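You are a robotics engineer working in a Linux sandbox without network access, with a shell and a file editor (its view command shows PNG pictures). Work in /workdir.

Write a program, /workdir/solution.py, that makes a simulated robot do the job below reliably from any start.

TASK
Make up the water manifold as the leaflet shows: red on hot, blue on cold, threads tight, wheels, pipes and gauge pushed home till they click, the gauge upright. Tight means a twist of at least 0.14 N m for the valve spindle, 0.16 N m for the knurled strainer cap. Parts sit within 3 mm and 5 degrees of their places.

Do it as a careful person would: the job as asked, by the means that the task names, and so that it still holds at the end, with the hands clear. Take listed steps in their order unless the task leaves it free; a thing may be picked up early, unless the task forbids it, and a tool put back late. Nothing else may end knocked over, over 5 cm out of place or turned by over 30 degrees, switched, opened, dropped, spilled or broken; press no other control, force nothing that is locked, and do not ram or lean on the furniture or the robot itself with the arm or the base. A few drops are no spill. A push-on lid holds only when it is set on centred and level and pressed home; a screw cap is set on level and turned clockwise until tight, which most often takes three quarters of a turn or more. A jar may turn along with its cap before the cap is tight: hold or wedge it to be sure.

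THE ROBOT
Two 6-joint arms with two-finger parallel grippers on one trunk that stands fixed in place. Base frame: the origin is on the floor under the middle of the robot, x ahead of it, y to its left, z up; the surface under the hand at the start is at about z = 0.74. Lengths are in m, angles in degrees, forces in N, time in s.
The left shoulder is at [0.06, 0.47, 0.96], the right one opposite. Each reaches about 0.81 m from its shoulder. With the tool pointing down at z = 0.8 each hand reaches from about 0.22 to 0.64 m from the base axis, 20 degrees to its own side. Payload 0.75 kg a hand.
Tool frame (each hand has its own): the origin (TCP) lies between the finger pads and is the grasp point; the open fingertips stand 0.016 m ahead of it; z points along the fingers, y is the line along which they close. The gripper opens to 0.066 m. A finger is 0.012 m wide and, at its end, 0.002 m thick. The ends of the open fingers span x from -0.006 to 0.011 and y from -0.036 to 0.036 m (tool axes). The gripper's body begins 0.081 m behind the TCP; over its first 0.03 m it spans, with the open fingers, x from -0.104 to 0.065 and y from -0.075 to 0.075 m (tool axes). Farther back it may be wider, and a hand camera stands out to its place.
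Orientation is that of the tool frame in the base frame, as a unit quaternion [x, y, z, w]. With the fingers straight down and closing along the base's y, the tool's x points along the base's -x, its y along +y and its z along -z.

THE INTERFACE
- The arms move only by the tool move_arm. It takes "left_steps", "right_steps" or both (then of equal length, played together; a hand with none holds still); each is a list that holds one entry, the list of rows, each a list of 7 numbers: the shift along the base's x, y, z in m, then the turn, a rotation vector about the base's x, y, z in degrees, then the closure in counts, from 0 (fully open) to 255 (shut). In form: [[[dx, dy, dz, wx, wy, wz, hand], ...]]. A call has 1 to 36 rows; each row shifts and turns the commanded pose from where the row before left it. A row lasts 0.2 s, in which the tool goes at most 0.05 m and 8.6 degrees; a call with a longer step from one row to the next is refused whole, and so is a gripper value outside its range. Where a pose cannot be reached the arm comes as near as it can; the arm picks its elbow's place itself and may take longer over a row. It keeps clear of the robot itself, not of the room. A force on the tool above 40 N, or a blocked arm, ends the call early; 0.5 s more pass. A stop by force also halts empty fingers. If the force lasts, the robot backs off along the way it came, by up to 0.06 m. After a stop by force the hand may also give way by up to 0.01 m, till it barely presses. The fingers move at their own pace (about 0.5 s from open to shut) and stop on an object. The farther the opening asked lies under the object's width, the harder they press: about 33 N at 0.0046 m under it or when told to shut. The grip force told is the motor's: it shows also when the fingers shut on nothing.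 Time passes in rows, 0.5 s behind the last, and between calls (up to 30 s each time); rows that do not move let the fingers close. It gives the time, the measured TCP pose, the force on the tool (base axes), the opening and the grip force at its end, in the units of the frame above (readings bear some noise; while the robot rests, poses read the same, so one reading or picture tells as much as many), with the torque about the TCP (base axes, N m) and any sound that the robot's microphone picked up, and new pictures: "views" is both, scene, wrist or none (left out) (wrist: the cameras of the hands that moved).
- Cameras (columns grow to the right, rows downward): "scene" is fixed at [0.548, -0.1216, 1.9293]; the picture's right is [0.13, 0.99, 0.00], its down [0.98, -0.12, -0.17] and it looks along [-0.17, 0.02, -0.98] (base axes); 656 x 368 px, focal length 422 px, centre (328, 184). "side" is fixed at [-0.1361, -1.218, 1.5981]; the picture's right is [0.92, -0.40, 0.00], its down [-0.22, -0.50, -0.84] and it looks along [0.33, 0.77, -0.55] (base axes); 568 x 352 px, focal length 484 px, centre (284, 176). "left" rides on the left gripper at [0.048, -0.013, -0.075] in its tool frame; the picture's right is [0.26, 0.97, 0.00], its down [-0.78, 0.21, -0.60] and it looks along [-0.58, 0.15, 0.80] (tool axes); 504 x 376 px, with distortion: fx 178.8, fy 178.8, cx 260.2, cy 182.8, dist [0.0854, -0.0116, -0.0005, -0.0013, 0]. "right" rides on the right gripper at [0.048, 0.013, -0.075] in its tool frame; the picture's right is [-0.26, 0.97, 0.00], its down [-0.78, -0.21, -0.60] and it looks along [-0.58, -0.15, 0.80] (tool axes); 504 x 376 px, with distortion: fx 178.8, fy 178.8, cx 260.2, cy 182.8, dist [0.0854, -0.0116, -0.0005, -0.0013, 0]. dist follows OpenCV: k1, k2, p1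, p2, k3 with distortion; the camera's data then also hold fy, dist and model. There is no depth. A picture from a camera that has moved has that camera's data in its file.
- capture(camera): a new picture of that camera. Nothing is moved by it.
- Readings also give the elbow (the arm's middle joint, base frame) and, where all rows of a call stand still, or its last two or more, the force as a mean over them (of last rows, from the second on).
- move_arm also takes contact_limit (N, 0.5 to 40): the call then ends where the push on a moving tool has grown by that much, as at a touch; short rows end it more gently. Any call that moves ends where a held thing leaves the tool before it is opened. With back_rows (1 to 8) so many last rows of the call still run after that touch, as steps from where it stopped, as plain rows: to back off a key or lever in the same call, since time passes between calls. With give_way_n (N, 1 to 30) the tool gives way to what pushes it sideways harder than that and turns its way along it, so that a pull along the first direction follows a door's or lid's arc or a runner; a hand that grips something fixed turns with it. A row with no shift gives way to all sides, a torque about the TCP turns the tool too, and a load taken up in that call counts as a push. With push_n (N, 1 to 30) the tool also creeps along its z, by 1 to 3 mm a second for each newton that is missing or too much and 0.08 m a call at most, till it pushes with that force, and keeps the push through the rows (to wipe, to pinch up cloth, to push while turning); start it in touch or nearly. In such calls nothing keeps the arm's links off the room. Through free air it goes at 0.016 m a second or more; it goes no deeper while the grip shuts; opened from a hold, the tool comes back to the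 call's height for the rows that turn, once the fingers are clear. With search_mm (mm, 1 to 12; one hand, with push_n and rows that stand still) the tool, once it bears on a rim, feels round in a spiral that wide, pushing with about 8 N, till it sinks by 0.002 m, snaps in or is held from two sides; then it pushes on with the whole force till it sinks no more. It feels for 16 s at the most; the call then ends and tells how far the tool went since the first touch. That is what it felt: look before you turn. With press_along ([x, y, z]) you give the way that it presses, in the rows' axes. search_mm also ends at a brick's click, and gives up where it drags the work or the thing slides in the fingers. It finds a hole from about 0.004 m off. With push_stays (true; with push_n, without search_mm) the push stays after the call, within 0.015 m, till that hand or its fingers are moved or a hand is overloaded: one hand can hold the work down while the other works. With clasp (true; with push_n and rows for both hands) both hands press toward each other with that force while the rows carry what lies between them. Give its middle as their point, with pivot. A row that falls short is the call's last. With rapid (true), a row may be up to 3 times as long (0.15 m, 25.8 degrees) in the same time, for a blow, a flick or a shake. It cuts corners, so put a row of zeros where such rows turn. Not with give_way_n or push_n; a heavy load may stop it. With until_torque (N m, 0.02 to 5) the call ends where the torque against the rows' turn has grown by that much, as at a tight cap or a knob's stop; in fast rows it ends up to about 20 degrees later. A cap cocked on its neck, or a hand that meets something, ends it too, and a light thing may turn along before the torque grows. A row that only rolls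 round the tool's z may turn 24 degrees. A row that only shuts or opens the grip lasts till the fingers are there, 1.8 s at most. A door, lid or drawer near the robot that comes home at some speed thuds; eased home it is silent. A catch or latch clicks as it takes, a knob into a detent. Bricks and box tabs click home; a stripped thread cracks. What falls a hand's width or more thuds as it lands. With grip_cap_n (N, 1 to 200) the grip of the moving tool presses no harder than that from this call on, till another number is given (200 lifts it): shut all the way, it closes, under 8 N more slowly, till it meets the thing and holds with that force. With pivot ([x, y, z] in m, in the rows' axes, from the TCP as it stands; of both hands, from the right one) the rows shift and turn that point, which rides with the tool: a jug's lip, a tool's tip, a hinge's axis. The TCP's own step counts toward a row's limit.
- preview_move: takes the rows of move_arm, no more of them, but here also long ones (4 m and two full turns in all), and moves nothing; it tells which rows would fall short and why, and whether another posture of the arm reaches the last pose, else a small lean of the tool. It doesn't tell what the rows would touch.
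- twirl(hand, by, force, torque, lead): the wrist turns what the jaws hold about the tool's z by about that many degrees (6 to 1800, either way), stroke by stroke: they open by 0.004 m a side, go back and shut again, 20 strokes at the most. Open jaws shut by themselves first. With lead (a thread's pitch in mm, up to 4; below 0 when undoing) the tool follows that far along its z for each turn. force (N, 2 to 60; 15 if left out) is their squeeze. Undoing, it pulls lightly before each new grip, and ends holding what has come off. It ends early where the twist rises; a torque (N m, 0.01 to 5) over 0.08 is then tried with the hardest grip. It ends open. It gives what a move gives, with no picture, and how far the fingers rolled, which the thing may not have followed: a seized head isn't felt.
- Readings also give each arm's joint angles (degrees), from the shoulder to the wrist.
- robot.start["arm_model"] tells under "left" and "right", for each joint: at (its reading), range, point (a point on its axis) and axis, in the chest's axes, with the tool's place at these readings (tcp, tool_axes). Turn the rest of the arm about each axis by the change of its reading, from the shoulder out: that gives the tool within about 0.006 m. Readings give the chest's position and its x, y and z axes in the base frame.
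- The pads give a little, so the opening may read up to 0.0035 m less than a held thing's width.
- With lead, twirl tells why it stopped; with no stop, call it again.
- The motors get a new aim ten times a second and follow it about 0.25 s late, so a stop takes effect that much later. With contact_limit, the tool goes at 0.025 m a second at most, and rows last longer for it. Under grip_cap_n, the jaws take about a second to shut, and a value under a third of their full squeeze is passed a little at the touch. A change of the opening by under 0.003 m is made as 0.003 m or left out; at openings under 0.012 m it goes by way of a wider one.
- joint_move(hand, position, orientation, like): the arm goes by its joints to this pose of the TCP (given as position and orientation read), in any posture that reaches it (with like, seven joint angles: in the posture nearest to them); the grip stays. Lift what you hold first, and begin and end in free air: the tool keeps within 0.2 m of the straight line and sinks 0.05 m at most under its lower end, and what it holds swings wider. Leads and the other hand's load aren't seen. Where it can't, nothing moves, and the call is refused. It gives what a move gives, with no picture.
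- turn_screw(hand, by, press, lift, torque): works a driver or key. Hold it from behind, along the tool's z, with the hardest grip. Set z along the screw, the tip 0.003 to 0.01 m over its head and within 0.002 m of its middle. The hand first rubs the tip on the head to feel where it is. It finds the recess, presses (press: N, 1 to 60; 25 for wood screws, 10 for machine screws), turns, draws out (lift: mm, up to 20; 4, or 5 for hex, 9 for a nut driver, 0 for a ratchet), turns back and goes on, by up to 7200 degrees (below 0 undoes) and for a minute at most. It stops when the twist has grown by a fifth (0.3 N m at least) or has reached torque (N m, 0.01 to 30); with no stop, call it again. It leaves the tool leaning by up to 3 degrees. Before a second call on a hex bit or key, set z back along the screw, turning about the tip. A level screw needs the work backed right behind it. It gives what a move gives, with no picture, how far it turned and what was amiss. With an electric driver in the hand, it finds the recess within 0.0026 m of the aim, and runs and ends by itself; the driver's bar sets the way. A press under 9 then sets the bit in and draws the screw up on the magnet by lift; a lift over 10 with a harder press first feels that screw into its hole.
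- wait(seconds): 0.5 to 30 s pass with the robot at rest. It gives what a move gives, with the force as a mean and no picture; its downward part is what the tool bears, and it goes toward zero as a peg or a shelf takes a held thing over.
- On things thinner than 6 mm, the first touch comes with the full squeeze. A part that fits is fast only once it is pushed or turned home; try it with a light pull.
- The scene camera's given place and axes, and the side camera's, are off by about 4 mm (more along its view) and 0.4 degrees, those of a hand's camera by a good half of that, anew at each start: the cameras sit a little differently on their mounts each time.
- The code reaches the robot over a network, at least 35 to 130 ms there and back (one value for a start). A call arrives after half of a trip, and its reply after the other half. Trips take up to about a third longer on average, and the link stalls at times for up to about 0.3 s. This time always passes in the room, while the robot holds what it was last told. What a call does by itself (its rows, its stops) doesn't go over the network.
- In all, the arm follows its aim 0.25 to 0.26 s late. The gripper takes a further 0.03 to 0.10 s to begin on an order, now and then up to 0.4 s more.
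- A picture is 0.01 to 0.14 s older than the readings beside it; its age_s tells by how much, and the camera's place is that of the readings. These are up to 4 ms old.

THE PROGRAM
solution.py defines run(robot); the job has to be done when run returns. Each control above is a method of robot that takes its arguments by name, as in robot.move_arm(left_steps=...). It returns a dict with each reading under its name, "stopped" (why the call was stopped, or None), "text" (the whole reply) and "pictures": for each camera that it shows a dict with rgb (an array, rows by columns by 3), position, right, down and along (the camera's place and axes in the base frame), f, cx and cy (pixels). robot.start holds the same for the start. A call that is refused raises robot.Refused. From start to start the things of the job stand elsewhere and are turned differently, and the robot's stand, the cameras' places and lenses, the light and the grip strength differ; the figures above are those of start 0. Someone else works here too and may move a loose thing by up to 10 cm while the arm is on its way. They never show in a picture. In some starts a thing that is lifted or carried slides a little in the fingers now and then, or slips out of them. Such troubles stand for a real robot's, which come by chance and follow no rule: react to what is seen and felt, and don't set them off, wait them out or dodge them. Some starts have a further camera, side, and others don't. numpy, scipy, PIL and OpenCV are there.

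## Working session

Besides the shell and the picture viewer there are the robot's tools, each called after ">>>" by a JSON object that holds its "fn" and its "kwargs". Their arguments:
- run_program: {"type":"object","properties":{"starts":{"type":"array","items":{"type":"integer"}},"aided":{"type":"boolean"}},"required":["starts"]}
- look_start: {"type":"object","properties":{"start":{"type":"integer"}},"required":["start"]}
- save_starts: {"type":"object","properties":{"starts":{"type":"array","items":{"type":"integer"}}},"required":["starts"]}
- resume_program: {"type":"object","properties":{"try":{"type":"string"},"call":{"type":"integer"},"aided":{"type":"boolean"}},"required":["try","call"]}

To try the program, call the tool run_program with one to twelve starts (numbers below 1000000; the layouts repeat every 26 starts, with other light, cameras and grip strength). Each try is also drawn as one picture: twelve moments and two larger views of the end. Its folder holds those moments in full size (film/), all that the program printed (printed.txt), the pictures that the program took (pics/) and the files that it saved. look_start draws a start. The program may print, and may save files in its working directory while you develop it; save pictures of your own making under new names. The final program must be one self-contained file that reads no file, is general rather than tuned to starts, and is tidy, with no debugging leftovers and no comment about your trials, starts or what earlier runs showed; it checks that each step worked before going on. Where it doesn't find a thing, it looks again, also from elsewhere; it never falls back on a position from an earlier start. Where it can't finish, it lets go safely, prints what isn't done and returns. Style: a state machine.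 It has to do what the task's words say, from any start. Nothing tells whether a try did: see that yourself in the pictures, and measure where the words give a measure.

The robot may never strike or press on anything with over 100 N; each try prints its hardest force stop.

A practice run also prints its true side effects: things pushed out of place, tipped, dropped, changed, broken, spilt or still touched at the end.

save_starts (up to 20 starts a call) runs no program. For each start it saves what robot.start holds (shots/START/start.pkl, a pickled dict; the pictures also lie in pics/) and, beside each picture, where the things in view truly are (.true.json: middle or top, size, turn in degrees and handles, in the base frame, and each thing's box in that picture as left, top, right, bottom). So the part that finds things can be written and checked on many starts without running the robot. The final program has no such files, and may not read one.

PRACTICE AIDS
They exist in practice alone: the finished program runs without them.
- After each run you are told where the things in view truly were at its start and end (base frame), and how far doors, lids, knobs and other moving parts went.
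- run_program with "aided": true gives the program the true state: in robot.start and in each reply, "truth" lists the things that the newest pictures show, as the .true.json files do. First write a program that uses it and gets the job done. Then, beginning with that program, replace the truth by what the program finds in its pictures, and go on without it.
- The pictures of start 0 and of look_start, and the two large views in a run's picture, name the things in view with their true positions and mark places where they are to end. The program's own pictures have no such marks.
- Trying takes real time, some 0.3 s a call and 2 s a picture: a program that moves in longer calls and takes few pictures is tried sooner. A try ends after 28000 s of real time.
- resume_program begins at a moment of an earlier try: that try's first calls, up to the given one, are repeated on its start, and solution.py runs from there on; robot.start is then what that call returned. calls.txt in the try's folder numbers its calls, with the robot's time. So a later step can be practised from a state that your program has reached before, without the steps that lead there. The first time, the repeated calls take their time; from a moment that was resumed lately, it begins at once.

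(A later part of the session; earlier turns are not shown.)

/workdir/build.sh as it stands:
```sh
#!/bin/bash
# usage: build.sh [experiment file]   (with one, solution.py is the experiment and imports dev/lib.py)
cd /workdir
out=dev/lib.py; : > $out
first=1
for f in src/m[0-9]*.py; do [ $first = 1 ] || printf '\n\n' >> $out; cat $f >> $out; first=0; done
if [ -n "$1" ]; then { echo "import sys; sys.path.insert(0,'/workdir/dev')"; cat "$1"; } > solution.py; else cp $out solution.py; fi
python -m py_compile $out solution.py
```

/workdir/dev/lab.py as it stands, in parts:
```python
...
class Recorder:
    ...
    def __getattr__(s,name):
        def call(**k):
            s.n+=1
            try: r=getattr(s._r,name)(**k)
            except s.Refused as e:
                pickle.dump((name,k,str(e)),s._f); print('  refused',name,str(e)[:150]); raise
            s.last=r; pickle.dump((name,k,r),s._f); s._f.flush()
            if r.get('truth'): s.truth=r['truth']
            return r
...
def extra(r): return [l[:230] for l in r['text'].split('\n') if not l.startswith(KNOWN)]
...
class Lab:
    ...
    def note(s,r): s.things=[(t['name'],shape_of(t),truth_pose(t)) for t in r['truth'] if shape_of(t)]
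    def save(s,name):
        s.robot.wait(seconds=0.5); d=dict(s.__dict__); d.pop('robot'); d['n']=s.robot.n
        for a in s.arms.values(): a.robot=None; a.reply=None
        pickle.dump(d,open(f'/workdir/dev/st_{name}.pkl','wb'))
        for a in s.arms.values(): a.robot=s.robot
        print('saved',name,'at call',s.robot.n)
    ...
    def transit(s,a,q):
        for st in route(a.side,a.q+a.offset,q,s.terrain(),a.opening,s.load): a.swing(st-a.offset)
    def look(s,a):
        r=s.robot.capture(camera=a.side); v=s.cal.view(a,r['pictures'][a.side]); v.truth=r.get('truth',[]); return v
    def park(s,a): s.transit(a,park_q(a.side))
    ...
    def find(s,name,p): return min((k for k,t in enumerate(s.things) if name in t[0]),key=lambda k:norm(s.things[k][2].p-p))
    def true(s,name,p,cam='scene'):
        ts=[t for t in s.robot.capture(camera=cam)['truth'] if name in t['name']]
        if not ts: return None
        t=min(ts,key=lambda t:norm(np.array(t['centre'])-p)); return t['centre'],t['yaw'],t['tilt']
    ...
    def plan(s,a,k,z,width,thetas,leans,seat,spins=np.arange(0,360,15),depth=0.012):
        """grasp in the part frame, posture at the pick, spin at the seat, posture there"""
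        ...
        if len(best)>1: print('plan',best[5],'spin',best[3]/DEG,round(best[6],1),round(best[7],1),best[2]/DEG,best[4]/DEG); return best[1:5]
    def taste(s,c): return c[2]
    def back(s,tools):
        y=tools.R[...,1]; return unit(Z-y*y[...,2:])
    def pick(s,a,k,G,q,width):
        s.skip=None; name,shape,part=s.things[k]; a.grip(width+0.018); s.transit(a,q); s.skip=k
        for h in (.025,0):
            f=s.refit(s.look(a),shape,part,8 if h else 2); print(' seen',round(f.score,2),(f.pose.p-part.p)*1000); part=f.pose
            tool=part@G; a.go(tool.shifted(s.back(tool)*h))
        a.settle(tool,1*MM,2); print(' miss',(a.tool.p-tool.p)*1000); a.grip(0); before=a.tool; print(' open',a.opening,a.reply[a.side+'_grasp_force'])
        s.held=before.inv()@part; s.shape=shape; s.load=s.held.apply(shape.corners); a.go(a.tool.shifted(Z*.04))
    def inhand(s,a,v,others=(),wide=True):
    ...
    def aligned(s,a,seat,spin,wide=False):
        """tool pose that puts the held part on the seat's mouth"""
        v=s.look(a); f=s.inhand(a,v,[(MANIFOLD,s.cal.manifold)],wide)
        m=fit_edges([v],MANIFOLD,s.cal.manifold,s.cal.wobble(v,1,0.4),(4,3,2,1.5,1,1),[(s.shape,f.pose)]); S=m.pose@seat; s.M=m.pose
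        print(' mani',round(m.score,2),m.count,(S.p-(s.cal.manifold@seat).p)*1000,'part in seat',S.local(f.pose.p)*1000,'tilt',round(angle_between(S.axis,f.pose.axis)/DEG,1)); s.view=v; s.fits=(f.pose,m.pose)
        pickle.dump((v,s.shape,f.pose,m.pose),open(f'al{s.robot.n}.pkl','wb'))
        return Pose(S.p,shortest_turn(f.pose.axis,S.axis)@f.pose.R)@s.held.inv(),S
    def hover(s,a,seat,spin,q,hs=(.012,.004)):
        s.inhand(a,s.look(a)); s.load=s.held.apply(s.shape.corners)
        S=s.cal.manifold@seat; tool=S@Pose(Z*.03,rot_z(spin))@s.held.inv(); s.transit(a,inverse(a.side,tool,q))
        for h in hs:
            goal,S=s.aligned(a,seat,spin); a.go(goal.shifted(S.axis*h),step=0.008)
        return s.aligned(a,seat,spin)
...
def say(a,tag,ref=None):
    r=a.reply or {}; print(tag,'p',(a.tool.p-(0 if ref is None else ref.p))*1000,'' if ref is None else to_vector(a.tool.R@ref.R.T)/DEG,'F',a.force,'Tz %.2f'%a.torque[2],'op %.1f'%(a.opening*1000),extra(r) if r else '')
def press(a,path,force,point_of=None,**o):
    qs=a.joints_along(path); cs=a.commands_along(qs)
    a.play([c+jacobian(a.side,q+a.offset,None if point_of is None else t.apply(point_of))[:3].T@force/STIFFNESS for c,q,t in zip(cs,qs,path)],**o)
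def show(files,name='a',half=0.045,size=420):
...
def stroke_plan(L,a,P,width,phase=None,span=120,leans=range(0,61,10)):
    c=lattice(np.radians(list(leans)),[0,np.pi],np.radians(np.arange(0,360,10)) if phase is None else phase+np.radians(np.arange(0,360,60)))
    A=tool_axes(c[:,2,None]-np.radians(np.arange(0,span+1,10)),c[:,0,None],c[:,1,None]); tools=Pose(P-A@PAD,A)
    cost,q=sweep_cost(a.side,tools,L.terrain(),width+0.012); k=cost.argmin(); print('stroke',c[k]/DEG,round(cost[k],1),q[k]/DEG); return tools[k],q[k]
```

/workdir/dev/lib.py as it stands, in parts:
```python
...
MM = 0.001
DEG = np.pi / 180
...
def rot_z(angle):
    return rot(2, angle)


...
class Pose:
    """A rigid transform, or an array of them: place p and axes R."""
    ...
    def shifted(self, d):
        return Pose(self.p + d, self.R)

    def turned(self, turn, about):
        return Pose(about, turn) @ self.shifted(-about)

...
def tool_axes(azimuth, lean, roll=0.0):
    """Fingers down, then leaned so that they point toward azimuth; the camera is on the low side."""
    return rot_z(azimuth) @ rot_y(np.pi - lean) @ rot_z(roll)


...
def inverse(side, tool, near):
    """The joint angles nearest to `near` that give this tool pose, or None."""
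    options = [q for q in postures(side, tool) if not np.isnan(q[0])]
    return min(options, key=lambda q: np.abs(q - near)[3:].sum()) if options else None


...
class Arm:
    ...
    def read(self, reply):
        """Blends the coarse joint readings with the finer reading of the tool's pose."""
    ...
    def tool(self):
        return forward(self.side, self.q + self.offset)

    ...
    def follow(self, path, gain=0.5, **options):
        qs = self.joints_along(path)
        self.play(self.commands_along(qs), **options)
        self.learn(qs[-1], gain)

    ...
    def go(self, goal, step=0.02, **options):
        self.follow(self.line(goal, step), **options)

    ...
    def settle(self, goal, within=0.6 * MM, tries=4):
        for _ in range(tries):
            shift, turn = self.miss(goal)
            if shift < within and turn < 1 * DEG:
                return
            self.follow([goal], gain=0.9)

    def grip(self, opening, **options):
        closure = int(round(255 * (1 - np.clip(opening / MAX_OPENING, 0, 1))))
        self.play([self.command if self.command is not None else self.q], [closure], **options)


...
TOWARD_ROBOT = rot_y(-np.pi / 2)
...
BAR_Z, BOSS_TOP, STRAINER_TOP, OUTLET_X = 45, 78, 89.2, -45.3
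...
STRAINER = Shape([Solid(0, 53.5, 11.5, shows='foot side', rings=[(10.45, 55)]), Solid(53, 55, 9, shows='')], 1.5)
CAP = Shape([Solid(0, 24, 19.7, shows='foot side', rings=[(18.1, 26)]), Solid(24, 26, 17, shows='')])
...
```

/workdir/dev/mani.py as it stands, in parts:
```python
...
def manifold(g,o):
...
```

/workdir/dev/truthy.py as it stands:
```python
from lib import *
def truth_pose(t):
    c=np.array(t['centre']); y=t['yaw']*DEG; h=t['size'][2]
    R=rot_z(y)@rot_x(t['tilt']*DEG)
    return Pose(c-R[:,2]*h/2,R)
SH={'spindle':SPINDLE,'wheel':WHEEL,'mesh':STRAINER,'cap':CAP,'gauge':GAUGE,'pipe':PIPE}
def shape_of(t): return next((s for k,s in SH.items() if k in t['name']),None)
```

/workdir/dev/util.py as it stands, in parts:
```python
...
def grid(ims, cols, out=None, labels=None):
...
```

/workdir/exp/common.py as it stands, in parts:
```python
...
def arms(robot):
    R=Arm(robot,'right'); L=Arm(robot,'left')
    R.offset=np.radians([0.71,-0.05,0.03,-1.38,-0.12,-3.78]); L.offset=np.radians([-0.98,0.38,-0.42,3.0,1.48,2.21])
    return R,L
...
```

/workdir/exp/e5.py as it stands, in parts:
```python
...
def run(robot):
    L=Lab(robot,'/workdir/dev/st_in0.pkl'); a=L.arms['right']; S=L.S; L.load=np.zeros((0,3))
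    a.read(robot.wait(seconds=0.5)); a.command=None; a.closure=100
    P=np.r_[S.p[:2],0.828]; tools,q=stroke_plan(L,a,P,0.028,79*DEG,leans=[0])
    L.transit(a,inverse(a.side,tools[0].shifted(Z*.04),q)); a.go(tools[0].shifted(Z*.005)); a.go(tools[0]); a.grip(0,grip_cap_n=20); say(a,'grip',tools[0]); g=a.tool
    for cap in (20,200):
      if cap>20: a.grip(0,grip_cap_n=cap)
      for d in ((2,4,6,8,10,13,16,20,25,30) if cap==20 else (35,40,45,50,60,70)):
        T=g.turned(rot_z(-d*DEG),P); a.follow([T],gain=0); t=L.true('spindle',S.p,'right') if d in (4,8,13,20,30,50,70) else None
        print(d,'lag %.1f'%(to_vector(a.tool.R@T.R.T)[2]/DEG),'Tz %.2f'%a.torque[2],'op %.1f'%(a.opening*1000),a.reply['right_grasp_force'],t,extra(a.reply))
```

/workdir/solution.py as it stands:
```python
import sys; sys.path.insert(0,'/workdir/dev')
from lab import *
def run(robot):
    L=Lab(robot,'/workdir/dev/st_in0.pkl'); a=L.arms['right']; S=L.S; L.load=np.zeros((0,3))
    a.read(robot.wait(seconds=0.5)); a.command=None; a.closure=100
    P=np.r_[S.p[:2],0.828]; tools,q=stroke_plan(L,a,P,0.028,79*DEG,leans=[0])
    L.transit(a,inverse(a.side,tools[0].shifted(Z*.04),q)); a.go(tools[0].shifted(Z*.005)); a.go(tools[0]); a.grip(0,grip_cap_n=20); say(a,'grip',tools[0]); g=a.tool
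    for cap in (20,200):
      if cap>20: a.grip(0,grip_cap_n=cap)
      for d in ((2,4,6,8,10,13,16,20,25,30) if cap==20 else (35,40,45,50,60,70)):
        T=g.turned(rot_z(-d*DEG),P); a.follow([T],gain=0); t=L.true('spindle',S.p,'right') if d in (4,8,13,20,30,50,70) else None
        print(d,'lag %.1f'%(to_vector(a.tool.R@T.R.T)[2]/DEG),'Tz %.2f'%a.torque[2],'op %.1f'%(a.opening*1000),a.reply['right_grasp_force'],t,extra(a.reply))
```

>>> {"fn": "resume_program", "kwargs": {"try": "018_start0", "call": 154, "aided": true}}

```text
start 0: the program ran to its end; ended at 248 s after 29 calls; force stops 0; side effects: mani spindle3 is still touched; picture: runs/019_start0/film.png
truly, at the start (base frame, m): mesh strainer middle [0.333, -0.505, 0.787], turned -75.0 degrees; valve spindle middle [0.387, -0.593, 0.752], turned -112.0 degrees; red handwheel middle [0.399, 0.068, 0.751], turned 72.0 degrees; red pipe tail middle [0.337, 0.187, 0.754], turned -90.0 degrees; valve spindle middle [0.333, -0.313, 0.752], turned -141.0 degrees; red handwheel middle [0.605, 0.26, 0.751], turned -49.0 degrees; red pipe tail middle [0.337, 0.281, 0.754], turned -90.0 degrees; valve spindle middle [0.345, -0.228, 0.752], turned 23.0 degrees; blue handwheel middle [0.608, -0.023, 0.751], turned -150.0 degrees; blue pipe tail middle [0.337, 0.137, 0.754], turned -90.0 degrees; valve spindle middle [0.401, -0.144, 0.752], turned 178.0 degrees; blue handwheel middle [0.424, -0.002, 0.751], turned 32.0 degrees; blue pipe tail middle [0.337, 0.235, 0.754], turned -90.0 degrees; knurled strainer cap middle [0.433, -0.487, 0.773], turned -116.0 degrees; pressure gauge middle [0.281, -0.08, 0.763], turned 68.0 degrees
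truly, at the end (base frame, m): mesh strainer middle [0.333, -0.505, 0.787], turned -75.0 degrees; valve spindle middle [0.387, -0.593, 0.752], turned -112.0 degrees; red handwheel middle [0.399, 0.068, 0.751], turned 72.0 degrees; red pipe tail middle [0.337, 0.187, 0.754], turned -90.0 degrees; valve spindle middle [0.333, -0.313, 0.752], turned -141.0 degrees; red handwheel middle [0.605, 0.26, 0.751], turned -49.0 degrees; red pipe tail middle [0.337, 0.281, 0.754], turned -90.0 degrees; valve spindle middle [0.345, -0.228, 0.752], turned 23.0 degrees; blue handwheel middle [0.608, -0.023, 0.751], turned -150.0 degrees; blue pipe tail middle [0.337, 0.137, 0.754], turned -90.0 degrees; valve spindle middle [0.515, -0.155, 0.828], turned 77.0 degrees; blue handwheel middle [0.424, -0.002, 0.751], turned 32.0 degrees; blue pipe tail middle [0.337, 0.235, 0.754], turned -90.0 degrees; knurled strainer cap middle [0.433, -0.487, 0.773], turned -116.0 degrees; pressure gauge middle [0.281, -0.08, 0.763], turned 68.0 degrees; leaflet middle [0.776, -0.118, 0.873], turned -94.0 degrees
stroke [  0.   0. 379.] 1.1 [35.  49.1 55.6 -0.  75.4 16. ]
grip p [ 0.1  0.4 -1.3] [-0.3  0.   0.2] F [-8.  -5.2  2.1] Tz 0.02 op 23.1 []
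2 lag 1.2 Tz 0.28 op 23.1 19.5 None []
4 lag 1.0 Tz 0.25 op 23.1 19.9 ([0.515, -0.155, 0.828], 77.0, 0) []
6 lag 1.9 Tz 0.42 op 23.4 19.4 None []
8 lag 1.9 Tz 0.51 op 23.7 22.0 ([0.515, -0.155, 0.828], 77.0, 0) []
10 lag 1.6 Tz 0.39 op 24.3 19.8 None []
13 lag 1.7 Tz 0.43 op 24.9 21.8 ([0.515, -0.155, 0.828], 77.0, 0) []
16 lag 1.3 Tz 0.41 op 25.2 20.9 None []
20 lag 1.4 Tz 0.38 op 25.8 22.1 ([0.515, -0.155, 0.828], 77.0, 0) []
25 lag 1.2 Tz 0.33 op 26.4 20.7 None []
30 lag 1.2 Tz 0.28 op 26.4 21.6 ([0.515, -0.155, 0.828], 77.0, 0) []
35 lag 0.9 Tz 0.24 op 26.4 32.9 None []
40 lag 0.9 Tz 0.16 op 26.1 32.3 None []
45 lag 0.2 Tz 0.04 op 25.8 30.5 None []
50 lag -0.1 Tz 0.01 op 25.2 28.4 ([0.515, -0.155, 0.828], 77.0, 0) []
60 lag -0.2 Tz -0.02 op 23.1 29.5 None []
70 lag 2.7 Tz 0.68 op 23.7 31.3 ([0.515, -0.155, 0.828], 77.0, 0) []
```

```bash
cd /workdir; python - <<'E'
s=open('dev/lab.py').read()
s=s.replace("tool=part@G; a.go(tool.shifted(s.back(tool)*h))","tool=part@G\n            if not h: a.go(tool.shifted(s.back(tool)*.005))\n            a.go(tool.shifted(s.back(tool)*h),gain=0.7)")
s=s.replace("a.settle(tool,1*MM,2); print(' miss',(a.tool.p-tool.p)*1000); a.grip(0);","print(' miss',(a.tool.p-tool.p)*1000); a.grip(0,grip_cap_n=200);")
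s+='''
def resume(robot,name,n=None):
    L=Lab(robot,f'/workdir/dev/st_{name}.pkl')
    if n is not None:
        L.robot.n=n; r=L.robot.wait(seconds=0.5); L.load=np.zeros((0,3)); L.skip=None
        for a in L.arms.values(): a.read(r); a.command=None
    return L
'''
open('dev/lab.py','w').write(s)
E
cat > exp/e6.py <<'E'
from lab import *
def run(robot):
    L=resume(robot,'in0',154); a=L.arms['right']; a.closure=100; L.park(a); L.note(L.robot.capture(camera='scene'))
    seat=L.seat=Pose(np.array([0,-210,111.5])*MM); k=L.find('wheel',np.array([.424,0,.74]))
    G,q1,spin,q2=L.plan(a,k,13,0.038,np.arange(0,360,45),[30,35,40],L.cal.manifold@seat,depth=0.004)
    L.pick(a,k,G,q1,0.038); g,S=L.hover(a,seat,spin,q2); L.goal,L.S=g,S; L.save('whov')
    a.follow([g.shifted(Z*h*MM) for h in (2,0,-2)]); say(a,'down',g)
    for F in (4,8,12,16,20,24):
        z=(a.tool.p-g.p)[2]; press(a,[g.shifted(Z*(z-1*MM))]*2,-Z*F,L.held.p); say(a,f'F{F}',g); print(L.true('wheel',S.p,'right'))
    L.aligned(a,seat,0)
    a.follow([a.tool]); a.grip(0.055); a.go(a.tool.shifted(Z*.05)); L.load=np.zeros((0,3)); print('released',L.true('wheel',S.p,'right')); L.save('wheel')
E
./build.sh exp/e6.py
```

```text
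(no output)
```

>>> {"fn": "resume_program", "kwargs": {"try": "018_start0", "call": 154, "aided": true}}

```text
start 0: the program ran to its end; ended at 257 s after 40 calls; force stops 0; side effects: none; picture: runs/020_start0/film.png
truly, at the start (base frame, m): mesh strainer middle [0.333, -0.505, 0.787], turned -75.0 degrees; valve spindle middle [0.387, -0.593, 0.752], turned -112.0 degrees; red handwheel middle [0.399, 0.068, 0.751], turned 72.0 degrees; red pipe tail middle [0.337, 0.187, 0.754], turned -90.0 degrees; valve spindle middle [0.333, -0.313, 0.752], turned -141.0 degrees; red handwheel middle [0.605, 0.26, 0.751], turned -49.0 degrees; red pipe tail middle [0.337, 0.281, 0.754], turned -90.0 degrees; valve spindle middle [0.345, -0.228, 0.752], turned 23.0 degrees; blue handwheel middle [0.608, -0.023, 0.751], turned -150.0 degrees; blue pipe tail middle [0.337, 0.137, 0.754], turned -90.0 degrees; valve spindle middle [0.401, -0.144, 0.752], turned 178.0 degrees; blue handwheel middle [0.424, -0.002, 0.751], turned 32.0 degrees; blue pipe tail middle [0.337, 0.235, 0.754], turned -90.0 degrees; knurled strainer cap middle [0.433, -0.487, 0.773], turned -116.0 degrees; pressure gauge middle [0.281, -0.08, 0.763], turned 68.0 degrees
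truly, at the end (base frame, m): mesh strainer middle [0.333, -0.505, 0.787], turned -75.0 degrees; valve spindle middle [0.387, -0.593, 0.752], turned -112.0 degrees; red handwheel middle [0.399, 0.068, 0.751], turned 72.0 degrees; red pipe tail middle [0.337, 0.187, 0.754], turned -90.0 degrees; valve spindle middle [0.333, -0.313, 0.752], turned -141.0 degrees; red handwheel middle [0.605, 0.26, 0.751], turned -49.0 degrees; red pipe tail middle [0.337, 0.281, 0.754], turned -90.0 degrees; valve spindle middle [0.345, -0.228, 0.752], turned 23.0 degrees; blue handwheel middle [0.608, -0.023, 0.751], turned -150.0 degrees; blue pipe tail middle [0.337, 0.137, 0.754], turned -90.0 degrees; valve spindle middle [0.515, -0.155, 0.828], turned 79.0 degrees; blue handwheel middle [0.515, -0.155, 0.849], turned -1.0 degrees; blue pipe tail middle [0.337, 0.235, 0.754], turned -90.0 degrees; knurled strainer cap middle [0.433, -0.487, 0.773], turned -116.0 degrees; pressure gauge middle [0.281, -0.08, 0.763], turned 68.0 degrees; leaflet middle [0.776, -0.118, 0.873], turned -94.0 degrees
plan [ 0. 30.  0.] spin 0.0 1.0 0.1 [ 56.1  40.8  80.1 -21.9  33.3  39.8] [ 42.2  28.9  84.1 -27.2  47.1  57.2]
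 seen 0.87 [-4.8  2.3  0.6]
 seen 0.85 [-0.6 -0.8  0.1]
 miss [-0.9  0.2  0.4]
 open 0.0363 32.9
 inhand 0.87 101 [0.6 0.7 1.3] [-0.1 -1.  -0.7]
 inhand 0.9 100 [ 0.2 -0.8 -0.1] [ 0.2  0.4 -0.1]
 mani 0.76 449 [ 0.9 -1.4  0.3] part in seat [-0.8  0.9 28. ] tilt 0.2
 inhand 0.86 101 [-0.1  0.8 -0.4] [-0.2 -0.4 -0.1]
 mani 0.8 439 [ 0.2  0.3 -0. ] part in seat [ 1.7 -1.7 11.8] tilt 0.5
 inhand 0.92 101 [-0.1  0.3  0.6] [ 0.7 -0.2  0.6]
 mani 0.82 490 [ 0.   0.3 -0.1] part in seat [-0.7  0.8  3.3] tilt 1.0
saved whov at call 175
down p [-0.5  0.  -2.4] [-0.3 -0.1  0. ] F [-1.3 -0.7  3.4] Tz -0.10 op 36.3 []
F4 p [-1.4 -0.  -9.5] [-0.1  0.7 -0. ] F [1.1 1.8 4.2] Tz -0.08 op 36.3 []
([0.515, -0.155, 0.851], 0.0, 1)
F8 p [ -0.2   0.1 -10.4] [ 0.   0.1 -0.3] F [-0.8  0.2 17.9] Tz -0.12 op 36.3 []
([0.515, -0.155, 0.85], -1.0, 1)
F12 p [ -0.7  -0.2 -11.6] [-0.   0.1 -0.1] F [-8.1 -5.3 20.5] Tz -0.10 op 36.3 ['heard: snap']
([0.515, -0.155, 0.849], -1.0, 1)
F16 p [ -0.5  -0.3 -11.8] [ 0.   0.1 -0.1] F [-7.8 -4.4 27.5] Tz -0.15 op 36.3 []
([0.515, -0.155, 0.849], -1.0, 0)
F20 p [ -0.5  -0.3 -11.7] [ 0.   0.2 -0.1] F [-13.6  -9.6  28.7] Tz 0.11 op 36.3 []
([0.515, -0.155, 0.849], -1.0, 0)
F24 p [ -0.3  -0.4 -12. ] [ 0.1  0.2 -0.2] F [-9.8 -6.7 36.7] Tz 0.04 op 36.3 []
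([0.515, -0.155, 0.849], -1.0, 0)
 inhand 0.84 99 [0.  0.5 0.1] [-0.2  0.  -0.2]
 mani 0.78 510 [ 1.   0.  -0.5] part in seat [ -1.3   0.4 -11.4] tilt 0.2
released ([0.515, -0.155, 0.849], -1.0, 0)
saved wheel at call 194
```

```bash
cd /workdir; cat > exp/e7.py <<'E'
from lab import *
def run(robot):
    L=resume(robot,'wheel'); a=L.arms['right']; L.park(a); L.note(L.robot.capture(camera='scene')); L.skip=None
    seat=L.seat=Pose(np.array([0,-345,89.2])*MM); k=L.find('mesh',np.zeros(3))
    G,q1,spin,q2=L.plan(a,k,48,0.023,np.arange(0,360,20),[25,35],L.cal.manifold@seat,depth=0.035)
    L.pick(a,k,G,q1,0.023); g,S=L.hover(a,seat,spin,q2); L.goal,L.S=g,S
    for hs in ((2,0,-2),(-5,-8),(-12,-16,-20),(-25,-30),(-33,-36)):
        a.follow([g.shifted(Z*h*MM) for h in hs],gain=0); say(a,'down',g)
    print(L.true('mesh',S.p,'right'))
    a.grip(0.04); print(extra(a.reply)); a.go(a.tool.shifted(Z*.07)); L.load=np.zeros((0,3)); print('released',L.true('mesh',S.p,'right'),extra(a.reply)); L.save('mesh')
    L.things[k]=(L.things[k][0],STRAINER,S.shifted(-Z*.05))
    k=L.find('cap',np.zeros(3)); seat=L.seat=Pose(np.array([0,-345,93])*MM)
    G,q1,spin,q2=L.plan(a,k,17,0.04,np.arange(0,360,20),[20,30],L.cal.manifold@seat,depth=0.002)
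    L.pick(a,k,G,q1,0.04); g,S=L.hover(a,seat,spin,q2); L.goal,L.S=g,S; L.save('chov')
    a.follow([g.shifted(Z*h*MM) for h in (2,0,-2)]); say(a,'down',g)
    for F in (3,3,6):
        z=(a.tool.p-g.p)[2]; press(a,[g.shifted(Z*(z-1*MM))]*2,-Z*F,L.held.p); say(a,f'F{F}',g); print(L.true('cap',S.p,'right'))
    L.aligned(a,seat,0)
    a.follow([a.tool]); a.grip(0.058); a.go(a.tool.shifted(Z*.05)); L.load=np.zeros((0,3)); print('released',L.true('cap',S.p,'right')); L.save('cap')
E
./build.sh exp/e7.py
```

```text
(no output)
```

>>> {"fn": "resume_program", "kwargs": {"try": "020_start0", "call": 194, "aided": true}}

```text
start 0: the program ran to its end; ended at 314 s after 62 calls; force stops 0; side effects: none; picture: runs/021_start0/film.png
truly, at the start (base frame, m): mesh strainer middle [0.333, -0.505, 0.787], turned -75.0 degrees; valve spindle middle [0.387, -0.593, 0.752], turned -112.0 degrees; red handwheel middle [0.399, 0.068, 0.751], turned 72.0 degrees; red pipe tail middle [0.337, 0.187, 0.754], turned -90.0 degrees; valve spindle middle [0.333, -0.313, 0.752], turned -141.0 degrees; red handwheel middle [0.605, 0.26, 0.751], turned -49.0 degrees; red pipe tail middle [0.337, 0.281, 0.754], turned -90.0 degrees; valve spindle middle [0.345, -0.228, 0.752], turned 23.0 degrees; blue handwheel middle [0.608, -0.023, 0.751], turned -150.0 degrees; blue pipe tail middle [0.337, 0.137, 0.754], turned -90.0 degrees; valve spindle middle [0.401, -0.144, 0.752], turned 178.0 degrees; blue handwheel middle [0.424, -0.002, 0.751], turned 32.0 degrees; blue pipe tail middle [0.337, 0.235, 0.754], turned -90.0 degrees; knurled strainer cap middle [0.433, -0.487, 0.773], turned -116.0 degrees; pressure gauge middle [0.281, -0.08, 0.763], turned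 68.0 degrees
truly, at the end (base frame, m): mesh strainer middle [0.515, -0.29, 0.817], turned 107.0 degrees; valve spindle middle [0.387, -0.593, 0.752], turned -112.0 degrees; red handwheel middle [0.399, 0.068, 0.751], turned 72.0 degrees; red pipe tail middle [0.337, 0.187, 0.754], turned -90.0 degrees; valve spindle middle [0.333, -0.313, 0.752], turned -141.0 degrees; red handwheel middle [0.605, 0.26, 0.751], turned -49.0 degrees; red pipe tail middle [0.337, 0.281, 0.754], turned -90.0 degrees; valve spindle middle [0.345, -0.228, 0.752], turned 23.0 degrees; blue handwheel middle [0.608, -0.023, 0.751], turned -150.0 degrees; blue pipe tail middle [0.337, 0.137, 0.754], turned -90.0 degrees; valve spindle middle [0.515, -0.155, 0.828], turned 79.0 degrees; blue handwheel middle [0.515, -0.155, 0.849], turned -1.0 degrees; blue pipe tail middle [0.337, 0.235, 0.754], turned -90.0 degrees; knurled strainer cap middle [0.515, -0.29, 0.848], turned 2.0 degrees; pressure gauge middle [0.281, -0.08, 0.763], turned 68.0 degrees; leaflet middle [0.776, -0.118, 0.873], turned -94.0 degrees
  refused joint_move it found no way there; nothing moved
plan [ 0. 25.  0.] spin 90.0 0.1 0.7 [ 10.7  -4.1 137.7 -33.6  49.7 108.5] [ 12.2  25.7  85.3  26.8  66.1 -88.5]
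 seen 0.69 [2.2 0.6 0.5]
 seen 0.69 [-0.1 -0.5  0.1]
 miss [-0.1 -0.1  0.3]
 open 0.0216 32.7
 inhand 0.71 110 [-0.  -0.6  1.1] [-0.5 -0.1  0. ]
 inhand 0.77 109 [ 0.7 -0.5  0.1] [ 0.6 -0.3 -0. ]
 mani 0.62 381 [0.1 0.4 0. ] part in seat [-0.7 -2.6 28. ] tilt 0.4
 inhand 0.81 108 [-0.4  0.1 -0.4] [-0.1  0.2  0. ]
 mani 0.61 386 [0.2 0.6 0.1] part in seat [ 0.2 -1.6 10. ] tilt 0.3
 inhand 0.79 108 [ 0.3 -0.4  0.2] [ 0.1  0.  -0. ]
 mani 0.64 389 [0.4 0.3 0.1] part in seat [ 0.9 -0.7  3.3] tilt 0.3
down p [ 0.6  0.7 -2.1] [ 0.1 -0.2  0. ] F [-0.1  0.4  3.7] Tz 0.14 op 21.0 []
down p [-0.1  1.1 -8. ] [ 0.2 -0.2  0.1] F [2.4 1.5 4.5] Tz 0.09 op 21.0 []
down p [ -0.    1.2 -19.1] [ 0.3 -0.2  0.3] F [0.7 1.6 4.8] Tz 0.09 op 21.0 []
down p [ -0.6   1.  -29.2] [ 0.2 -0.3 -0.2] F [2.9 0.1 4.6] Tz 0.14 op 21.0 []
down p [ -0.7   1.1 -35.3] [ 0.2 -0.3 -0.1] F [2.6 0.5 3.9] Tz 0.10 op 21.0 []
([0.514, -0.29, 0.822], 106.0, 2)
[]
released ([0.515, -0.29, 0.817], 107.0, 0) []
saved mesh at call 225
plan [ 0. 20.  0.] spin 0.0 0.1 0.2 [  6.3  22.  105.5 -18.6  64.7 132.2] [ 25.5  20.7  97.7 -12.2  44.   32.7]
 seen 0.72 [1.5 1.9 0.3]
 seen 0.76 [-0.1  0.1  0.4]
 miss [-0.1 -0.6  0.5]
 open 0.0375 32.6
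 inhand 0.88 93 [1.5 0.3 1.1] [0.4 0.5 0. ]
 inhand 0.85 97 [-0.3 -0.6  0.2] [-0.2 -0.8 -0. ]
 mani 0.82 286 [ 0.9  0.7 -0.3] part in seat [-1.5 -0.3 28.2] tilt 0.8
 inhand 0.85 94 [0.3 0.2 0.2] [0.  0.2 0. ]
 mani 0.84 291 [ 1.4  0.5 -0.2] part in seat [0.  2.1 9.8] tilt 0.2
 inhand 0.84 96 [-0.7 -0.3  0.5] [ 0.3 -0.  -0. ]
 mani 0.87 254 [1.  0.2 0.3] part in seat [-0.3 -0.   1.9] tilt 0.5
saved chov at call 243
down p [0.4 0.  1.4] [-0.  -0.2  0.3] F [-2.1  0.6 16. ] Tz -0.05 op 37.5 []
F3 p [ 0.2 -0.   1.5] [-0.1 -0.2  0. ] F [-10.6  -5.   10. ] Tz 0.08 op 37.5 []
([0.515, -0.29, 0.848], 1.0, 0)
F3 p [ 0.2 -0.   1.5] [-0.  -0.1  0.2] F [-11.5  -5.    9.9] Tz 0.06 op 37.5 []
([0.515, -0.29, 0.848], 1.0, 0)
F6 p [ 0.3 -0.   1.4] [-0.  -0.1  0.2] F [-9.5 -3.9 15.7] Tz 0.01 op 37.5 []
([0.515, -0.29, 0.848], 1.0, 0)
 inhand 0.85 97 [-0.4  0.1  0. ] [-0.   0.6  0. ]
 mani 0.86 251 [ 1.2  0.3 -0.1] part in seat [-0.3  0.   1.8] tilt 0.5
released ([0.515, -0.29, 0.848], 2.0, 0)
saved cap at call 256
```

```bash
cd /workdir; cat > exp/e8.py <<'E'
from lab import *
def run(robot):
    L=resume(robot,'cap'); a=L.arms['right']; S=L.S; z=0.848
    L.things[L.skip]=('cap',CAP,S)
    for k,cap in enumerate((10,10,10,10,10,10,10,15,20,200)):
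        P=np.r_[S.p[:2],z+0.003]
        if k==0: tools,q=stroke_plan(L,a,P,0.04,None,180,[0]); z0=z
        tools=tools.shifted(Z*(z-z0)); z0=z
        L.transit(a,inverse(a.side,tools[0].shifted(Z*.03),q)); a.go(tools[0].shifted(Z*.005)); a.go(tools[0]); a.grip(0,grip_cap_n=cap); out=[a.opening*1000]
        for j in (0,6,12):
            press(a,[tools[i] for i in range(j+1,j+7)],-Z*2); out+=[(round(a.torque@a.tool.axis,2),a.reply['right_grasp_force'],*extra(a.reply))]
            if k>6: break
        a.grip(0.056); a.go(a.tool.shifted(Z*.03)); t=L.true('cap',S.p,'right'); z=t[0][2]; print(cap,*[str(o).replace('np.float64','') for o in out],t)
        if k==6: L.save('captight')
E
./build.sh exp/e8.py; cd dev; python -c "
from lab import *; import glob
f=sorted(glob.glob('../runs/021_start0/al*.pkl')); show([f[0],f[2],f[3],f[4],f[5],f[6]],half=0.06)"
```

```text
(no output)
```

View /workdir/v/a.png

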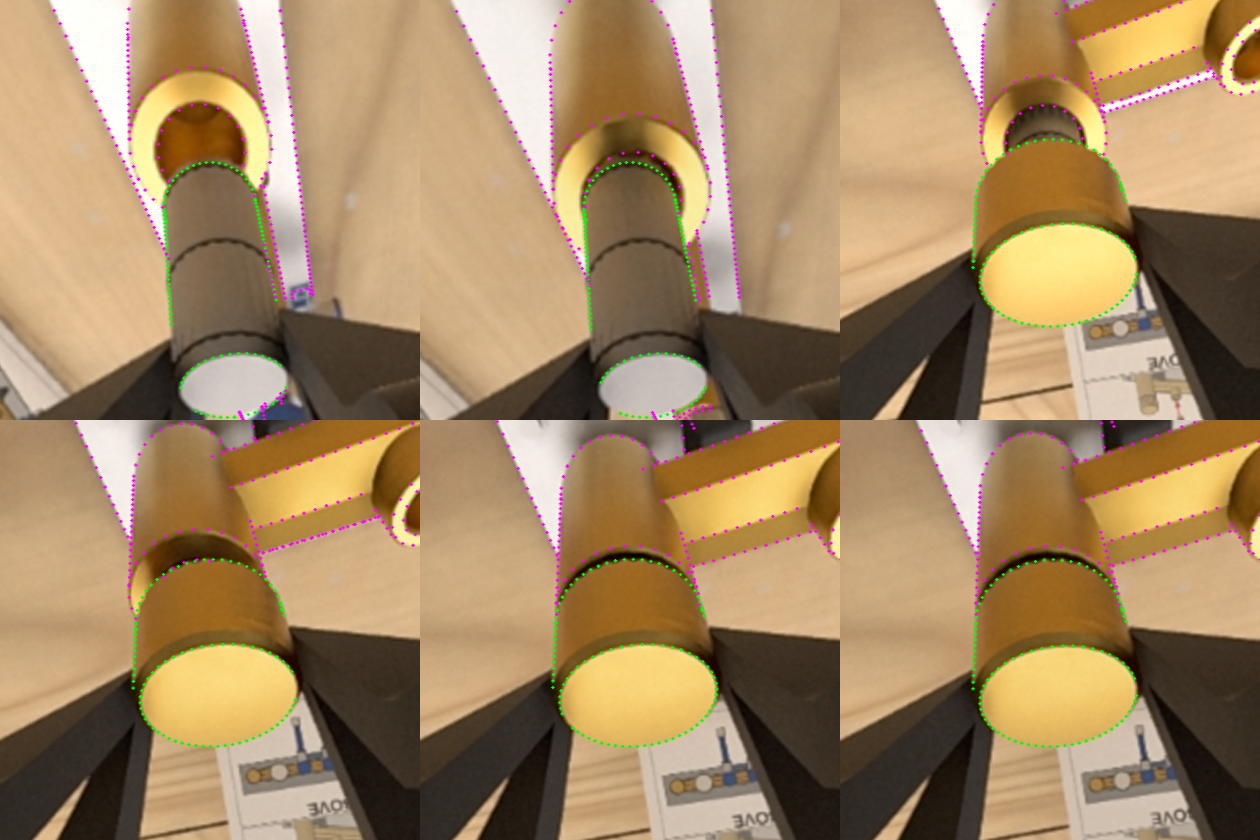

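>>> {"fn": "resume_program", "kwargs": {"try": "021_start0", "call": 256, "aided": true}}

```text
refused: call: 1 to 255 in that try
```

```bash
cd /workdir; sed -i "s/pickle.dump((name,k,str(e)),s._f); print/s.n-=1; pickle.dump((name,k,str(e)),s._f); print/" dev/lab.py; sed -i "s/L=resume(robot,'cap');/L=resume(robot,'cap'); L.robot.n=255;/" exp/e8.py; ./build.sh exp/e8.py
```

```text
(no output)
```

>>> {"fn": "resume_program", "kwargs": {"try": "021_start0", "call": 255, "aided": true}}

```text
start 0: the program ran to its end; ended at 478 s after 95 calls; force stops 0; side effects: none; picture: runs/022_start0/film.png
truly, at the start (base frame, m): mesh strainer middle [0.333, -0.505, 0.787], turned -75.0 degrees; valve spindle middle [0.387, -0.593, 0.752], turned -112.0 degrees; red handwheel middle [0.399, 0.068, 0.751], turned 72.0 degrees; red pipe tail middle [0.337, 0.187, 0.754], turned -90.0 degrees; valve spindle middle [0.333, -0.313, 0.752], turned -141.0 degrees; red handwheel middle [0.605, 0.26, 0.751], turned -49.0 degrees; red pipe tail middle [0.337, 0.281, 0.754], turned -90.0 degrees; valve spindle middle [0.345, -0.228, 0.752], turned 23.0 degrees; blue handwheel middle [0.608, -0.023, 0.751], turned -150.0 degrees; blue pipe tail middle [0.337, 0.137, 0.754], turned -90.0 degrees; valve spindle middle [0.401, -0.144, 0.752], turned 178.0 degrees; blue handwheel middle [0.424, -0.002, 0.751], turned 32.0 degrees; blue pipe tail middle [0.337, 0.235, 0.754], turned -90.0 degrees; knurled strainer cap middle [0.433, -0.487, 0.773], turned -116.0 degrees; pressure gauge middle [0.281, -0.08, 0.763], turned 68.0 degrees
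truly, at the end (base frame, m): mesh strainer middle [0.515, -0.291, 0.817], turned 90.0 degrees; valve spindle middle [0.387, -0.593, 0.752], turned -112.0 degrees; red handwheel middle [0.399, 0.068, 0.751], turned 72.0 degrees; red pipe tail middle [0.337, 0.187, 0.754], turned -90.0 degrees; valve spindle middle [0.333, -0.313, 0.752], turned -141.0 degrees; red handwheel middle [0.605, 0.26, 0.751], turned -49.0 degrees; red pipe tail middle [0.337, 0.281, 0.754], turned -90.0 degrees; valve spindle middle [0.345, -0.228, 0.752], turned 23.0 degrees; blue handwheel middle [0.608, -0.023, 0.751], turned -150.0 degrees; blue pipe tail middle [0.337, 0.137, 0.754], turned -90.0 degrees; valve spindle middle [0.515, -0.155, 0.828], turned 79.0 degrees; blue handwheel middle [0.515, -0.155, 0.849], turned -1.0 degrees; blue pipe tail middle [0.337, 0.235, 0.754], turned -90.0 degrees; knurled strainer cap middle [0.515, -0.29, 0.843], turned 1.0 degrees; pressure gauge middle [0.281, -0.08, 0.763], turned 68.0 degrees; leaflet middle [0.776, -0.118, 0.873], turned -94.0 degrees
stroke [ 0.  0. 50.] 0.2 [ 22.1  33.7  79.4   0.   66.9 -27.9]
10 39.6 ((-0.09), 9.9) ((-0.09), 9.3) ((-0.11), 9.5) ([0.515, -0.29, 0.847], -166.0, 0)
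10 37.8 ((-0.11), 8.4) ((-0.06), 8.2) ((-0.12), 8.8) ([0.515, -0.29, 0.846], 14.0, 0)
10 37.8 ((-0.06), 10.0) ((-0.05), 9.1) ((-0.01), 8.9) ([0.515, -0.29, 0.846], -165.0, 0)
10 37.8 ((-0.04), 7.7) ((-0.05), 7.7) ((-0.03), 8.1) ([0.515, -0.29, 0.845], 15.0, 0)
10 37.8 ((-0.02), 9.6) ((-0.08), 9.3) ((-0.07), 9.8) ([0.515, -0.29, 0.844], -165.0, 0)
10 37.8 ((-0.06), 9.2) ((-0.03), 8.2) ((-0.23), 8.6) ([0.515, -0.29, 0.843], 16.0, 0)
10 38.1 ((-0.26), 10.3) ((-0.03), 8.0) ((-0.04), 10.0) ([0.515, -0.29, 0.843], 1.0, 0)
saved captight at call 326
15 39.300000000000004 ((-0.4), 17.0) ([0.515, -0.29, 0.843], 1.0, 0)
20 39.300000000000004 ((-0.48), 21.8) ([0.515, -0.29, 0.843], 1.0, 0)
200 39.0 ((-0.63), 32.9) ([0.515, -0.29, 0.843], 1.0, 0)
```

```bash
cd /workdir; cat > exp/e9.py <<'E'
from lab import *
from PIL import Image
def run(robot):
    L=resume(robot,'captight'); a=L.arms['right']; L.park(a); L.note(L.robot.capture(camera='scene')); L.skip=None
    for y in (-0.25,-0.12):
        L.transit(a,inverse('right',Pose([.645,y,.86],tool_axes(10*DEG,42*DEG)),np.zeros(6))); Image.fromarray(L.look(a).rgb).save(f'leaf{y}.png')
    seat=L.seat=Pose(np.array([0,-277,78])*MM); k=L.find('gauge',np.zeros(3))
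    G,q1,spin,q2=L.plan(a,k,36,0.048,np.arange(0,360,15),[20,30,40],L.cal.manifold@seat,spins=np.array([-90.]),depth=0.012)
    L.pick(a,k,G,q1,0.048); g,S=L.hover(a,seat,spin,q2); L.goal,L.S=g,S; L.save('ghov')
    a.follow([g.shifted(Z*h*MM) for h in (2,0,-2)]); say(a,'down',g)
    for F in (1,1,4,8,12,16):
        z=(a.tool.p-g.p)[2]; press(a,[g.shifted(Z*(z-1*MM))]*2,-Z*F,L.held.p); say(a,f'F{F}',g); print(L.true('gauge',S.p,'right'))
    z=(a.tool.p-g.p)[2]; T=g.shifted(Z*z).turned(rot_z(-12*DEG),S.p); a.go(T); say(a,'turned',T); print(L.true('gauge',S.p,'right'))
    a.follow([a.tool]); a.grip(0.064); a.go(a.tool.shifted(Z*.05)); L.load=np.zeros((0,3)); print('released',L.true('gauge',S.p,'right')); L.park(a); L.save('gauge')
    a=L.arms['left']; L.note(L.robot.capture(camera='scene')); seat=L.seat=Pose(np.array([OUTLET_X,0,45])*MM,TOWARD_ROBOT); k=L.find('red pipe',np.array([.4,.187,.75]))
    G,q1,spin,q2=L.plan(a,k,92,0.021,[90,270],[60,70,80,90],L.cal.manifold@seat,depth=0.025)
    L.pick(a,k,G,q1,0.021); g,S=L.hover(a,seat,spin,q2); L.goal,L.S=g,S; L.save('phov'); n=S.axis
    a.follow([g.shifted(n*h*MM) for h in (2,0,-2)]); say(a,'in',g)
    for F in (1,1,4,8,12,16,20):
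        z=(a.tool.p-g.p)@n; press(a,[g.shifted(n*(z-2*MM))]*2,-n*F,L.held.p); say(a,f'F{F}',g)
    a.follow([a.tool]); a.grip(0.04); a.go(a.tool.shifted(Z*.05)); L.load=np.zeros((0,3)); print('released',L.true('pipe',S.p,'left')); L.save('pipe')
E
./build.sh exp/e9.py; sed -i 's/def taste(s,c): return c\[2\]/def taste(s,c): return c[2] if s.things[s.skip][1] is not PIPE else -c[2]/' dev/lab.py
```

```text
(no output)
```

>>> {"fn": "resume_program", "kwargs": {"try": "022_start0", "call": 326, "aided": true}}

```text
start 0: the program ran to its end; ended at 518 s after 80 calls; force stops 0; side effects: none; picture: runs/023_start0/film.png
truly, at the start (base frame, m): mesh strainer middle [0.333, -0.505, 0.787], turned -75.0 degrees; valve spindle middle [0.387, -0.593, 0.752], turned -112.0 degrees; red handwheel middle [0.399, 0.068, 0.751], turned 72.0 degrees; red pipe tail middle [0.337, 0.187, 0.754], turned -90.0 degrees; valve spindle middle [0.333, -0.313, 0.752], turned -141.0 degrees; red handwheel middle [0.605, 0.26, 0.751], turned -49.0 degrees; red pipe tail middle [0.337, 0.281, 0.754], turned -90.0 degrees; valve spindle middle [0.345, -0.228, 0.752], turned 23.0 degrees; blue handwheel middle [0.608, -0.023, 0.751], turned -150.0 degrees; blue pipe tail middle [0.337, 0.137, 0.754], turned -90.0 degrees; valve spindle middle [0.401, -0.144, 0.752], turned 178.0 degrees; blue handwheel middle [0.424, -0.002, 0.751], turned 32.0 degrees; blue pipe tail middle [0.337, 0.235, 0.754], turned -90.0 degrees; knurled strainer cap middle [0.433, -0.487, 0.773], turned -116.0 degrees; pressure gauge middle [0.281, -0.08, 0.763], turned 68.0 degrees
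truly, at the end (base frame, m): valve spindle middle [0.387, -0.593, 0.752], turned -112.0 degrees; red handwheel middle [0.387, 0.084, 0.751], turned 83.0 degrees; red pipe tail middle [0.422, 0.05, 0.75], turned -90.0 degrees; valve spindle middle [0.333, -0.313, 0.752], turned -141.0 degrees; red handwheel middle [0.605, 0.26, 0.751], turned -49.0 degrees; red pipe tail middle [0.337, 0.281, 0.754], turned -90.0 degrees; valve spindle middle [0.345, -0.228, 0.752], turned 23.0 degrees; blue handwheel middle [0.608, -0.023, 0.751], turned -150.0 degrees; blue pipe tail middle [0.337, 0.137, 0.754], turned -90.0 degrees; valve spindle middle [0.515, -0.155, 0.828], turned 79.0 degrees; blue handwheel middle [0.515, -0.155, 0.849], turned -1.0 degrees; blue pipe tail middle [0.337, 0.235, 0.754], turned -90.0 degrees; knurled strainer cap middle [0.515, -0.29, 0.843], turned 1.0 degrees; pressure gauge middle [0.515, -0.222, 0.827], turned -96.0 degrees; leaflet middle [0.776, -0.118, 0.873], turned -94.0 degrees
 260 [ 0.   0.5 -0.1] part in seat [-0.   0.5 13. ] tilt 0.1
 inhand 0.69 174 [ 0.1 -0.2  0.2] [-0.  0. -0.]
 mani 0.76 256 [0.1 0.2 0.2] part in seat [-0.4  0.6  4.8] tilt 0.1
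saved ghov at call 353
down p [ 0.1  0.1 -2. ] [0.2 0.1 0. ] F [2.1 1.  4.4] Tz 0.12 op 48.6 []
F1 p [-0.7 -0.2 -5.2] [-0.2  0.1  0.2] F [ 1.7 -0.2  4.2] Tz 0.08 op 48.6 []
([0.514, -0.222, 0.835], -89.0, 1)
F1 p [-0.4 -0.7 -7.3] [-0.3  0.1 -0.1] F [-1.2  1.8  4. ] Tz 0.09 op 48.6 []
([0.515, -0.223, 0.833], -89.0, 1)
F4 p [ -0.6  -0.6 -11.5] [-0.2  0.1  0.1] F [1.6 3.5 5.4] Tz 0.09 op 48.6 []
([0.514, -0.223, 0.829], -89.0, 1)
F8 p [  0.1  -0.1 -12. ] [-0.  -0.  -0.1] F [-5.4 -1.5 14.3] Tz 0.10 op 48.6 []
([0.515, -0.222, 0.828], -89.0, 1)
F12 p [  0.5  -0.1 -12.3] [-0.  -0.1 -0.3] F [ 2.5  0.4 19. ] Tz 0.07 op 48.6 []
([0.515, -0.222, 0.828], -89.0, 1)
F16 p [  0.3  -0.3 -13.2] [ 0.  -0.1 -0.4] F [ 6.4  3.2 25.7] Tz 0.12 op 48.6 ['heard: snap']
([0.515, -0.222, 0.827], -89.0, 1)
turned p [0.5 0.9 0.1] [-0.7 -0.6  1.5] F [13.1  5.8 -3.4] Tz 0.28 op 48.6 []
([0.515, -0.222, 0.827], -96.0, 1)
released ([0.515, -0.222, 0.827], -96.0, 0)
saved gauge at call 374
plan [270.  90. 180.] spin 270.0 1.0 0.1 [-49.6  18.5 114.4   0.   47.1 -49.6] [-55.2  41.5  78.9  -0.   59.6 -55.4]
 seen 0.7 [-9.2  1.8  0.2]
 seen 0.61 [-0.   0.2  0.3]
 miss [-0.6  0.6  0.5]
 open 0.0192 33.1
 inhand 0.73 109 [ 0.5 -1.2  2.3] [ 0.  -2.  -0.3]
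 inhand 0.63 109 [-0.3 -0.1 -0.1] [0.  0.  0.1]
 mani 0.76 187 [-0.  -0.7 -0.6] part in seat [-1.8  2.7 32. ] tilt 0.4
 inhand 0.68 108 [0.5 0.5 0.6] [-0.  -0.6 -0.1]
 mani 0.73 186 [ 0.3 -0.4  0.1] part in seat [-2.6  0.7 13.4] tilt 0.6
 inhand 0.68 109 [ 0.1 -0.2 -0. ] [ 0.  -0.   0.1]
 mani 0.76 173 [ 0.3 -0.5  0.3] part in seat [-1.9  0.   5.7] tilt 0.3
saved phov at call 393
in p [-5.3 -1.5 -3.2] [0.4 1.  0.1] F [-18.1  14.9   2.8] Tz 0.15 op 19.2 []
F1 p [-5.4  0.4 -4.1] [ 0.4  0.4 -0.4] F [  7.  -15.9  -5.5] Tz 0.01 op 19.2 []
F1 p [-5.5  0.1 -3.3] [ 0.2  0.3 -0.3] F [  6.2 -13.6  -6.5] Tz -0.10 op 19.2 []
F4 p [-5.3 -0.8 -1.5] [0.2 0.2 0.2] F [-12.3   4.2  -6.7] Tz 0.15 op 19.2 []
F8 p [-5.1 -0.5 -1.3] [ 0.3  0.1 -0.2] F [ -1.5 -13.8  -4.7] Tz 0.20 op 19.2 []
F12 p [-4.7  0.1 -1.4] [ 0.2 -0.  -0.5] F [ -4.5 -14.9  -4.5] Tz 0.15 op 19.2 []
F16 p [-4.2 -0.2 -0.1] [ 0.3 -0.2 -0.3] F [-29.2  10.5  -0.5] Tz 0.16 op 19.2 []
F20 p [-2.3 -0.   1. ] [ 0.5 -0.6 -0.8] F [-34.6  13.    3.8] Tz 0.27 op 19.2 []
released ([0.422, 0.05, 0.75], -90.0, 88)
saved pipe at call 406
```

```bash
cd /workdir/dev; python -c "
from lab import *; import glob
from recs import grid,Image
f=sorted(glob.glob('../runs/023_start0/al*.pkl')); show(f[3:6],half=0.085,size=500)
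a=Image.open('../v/a.png'); ims=[Image.open(f'../runs/023_start0/leaf{y}.png').rotate(180).resize((756,564),Image.LANCZOS) for y in (-0.12,-0.25)]
grid([a,grid(ims,2)],1).save('../v/a.png')"
```

```text
(no output)
```

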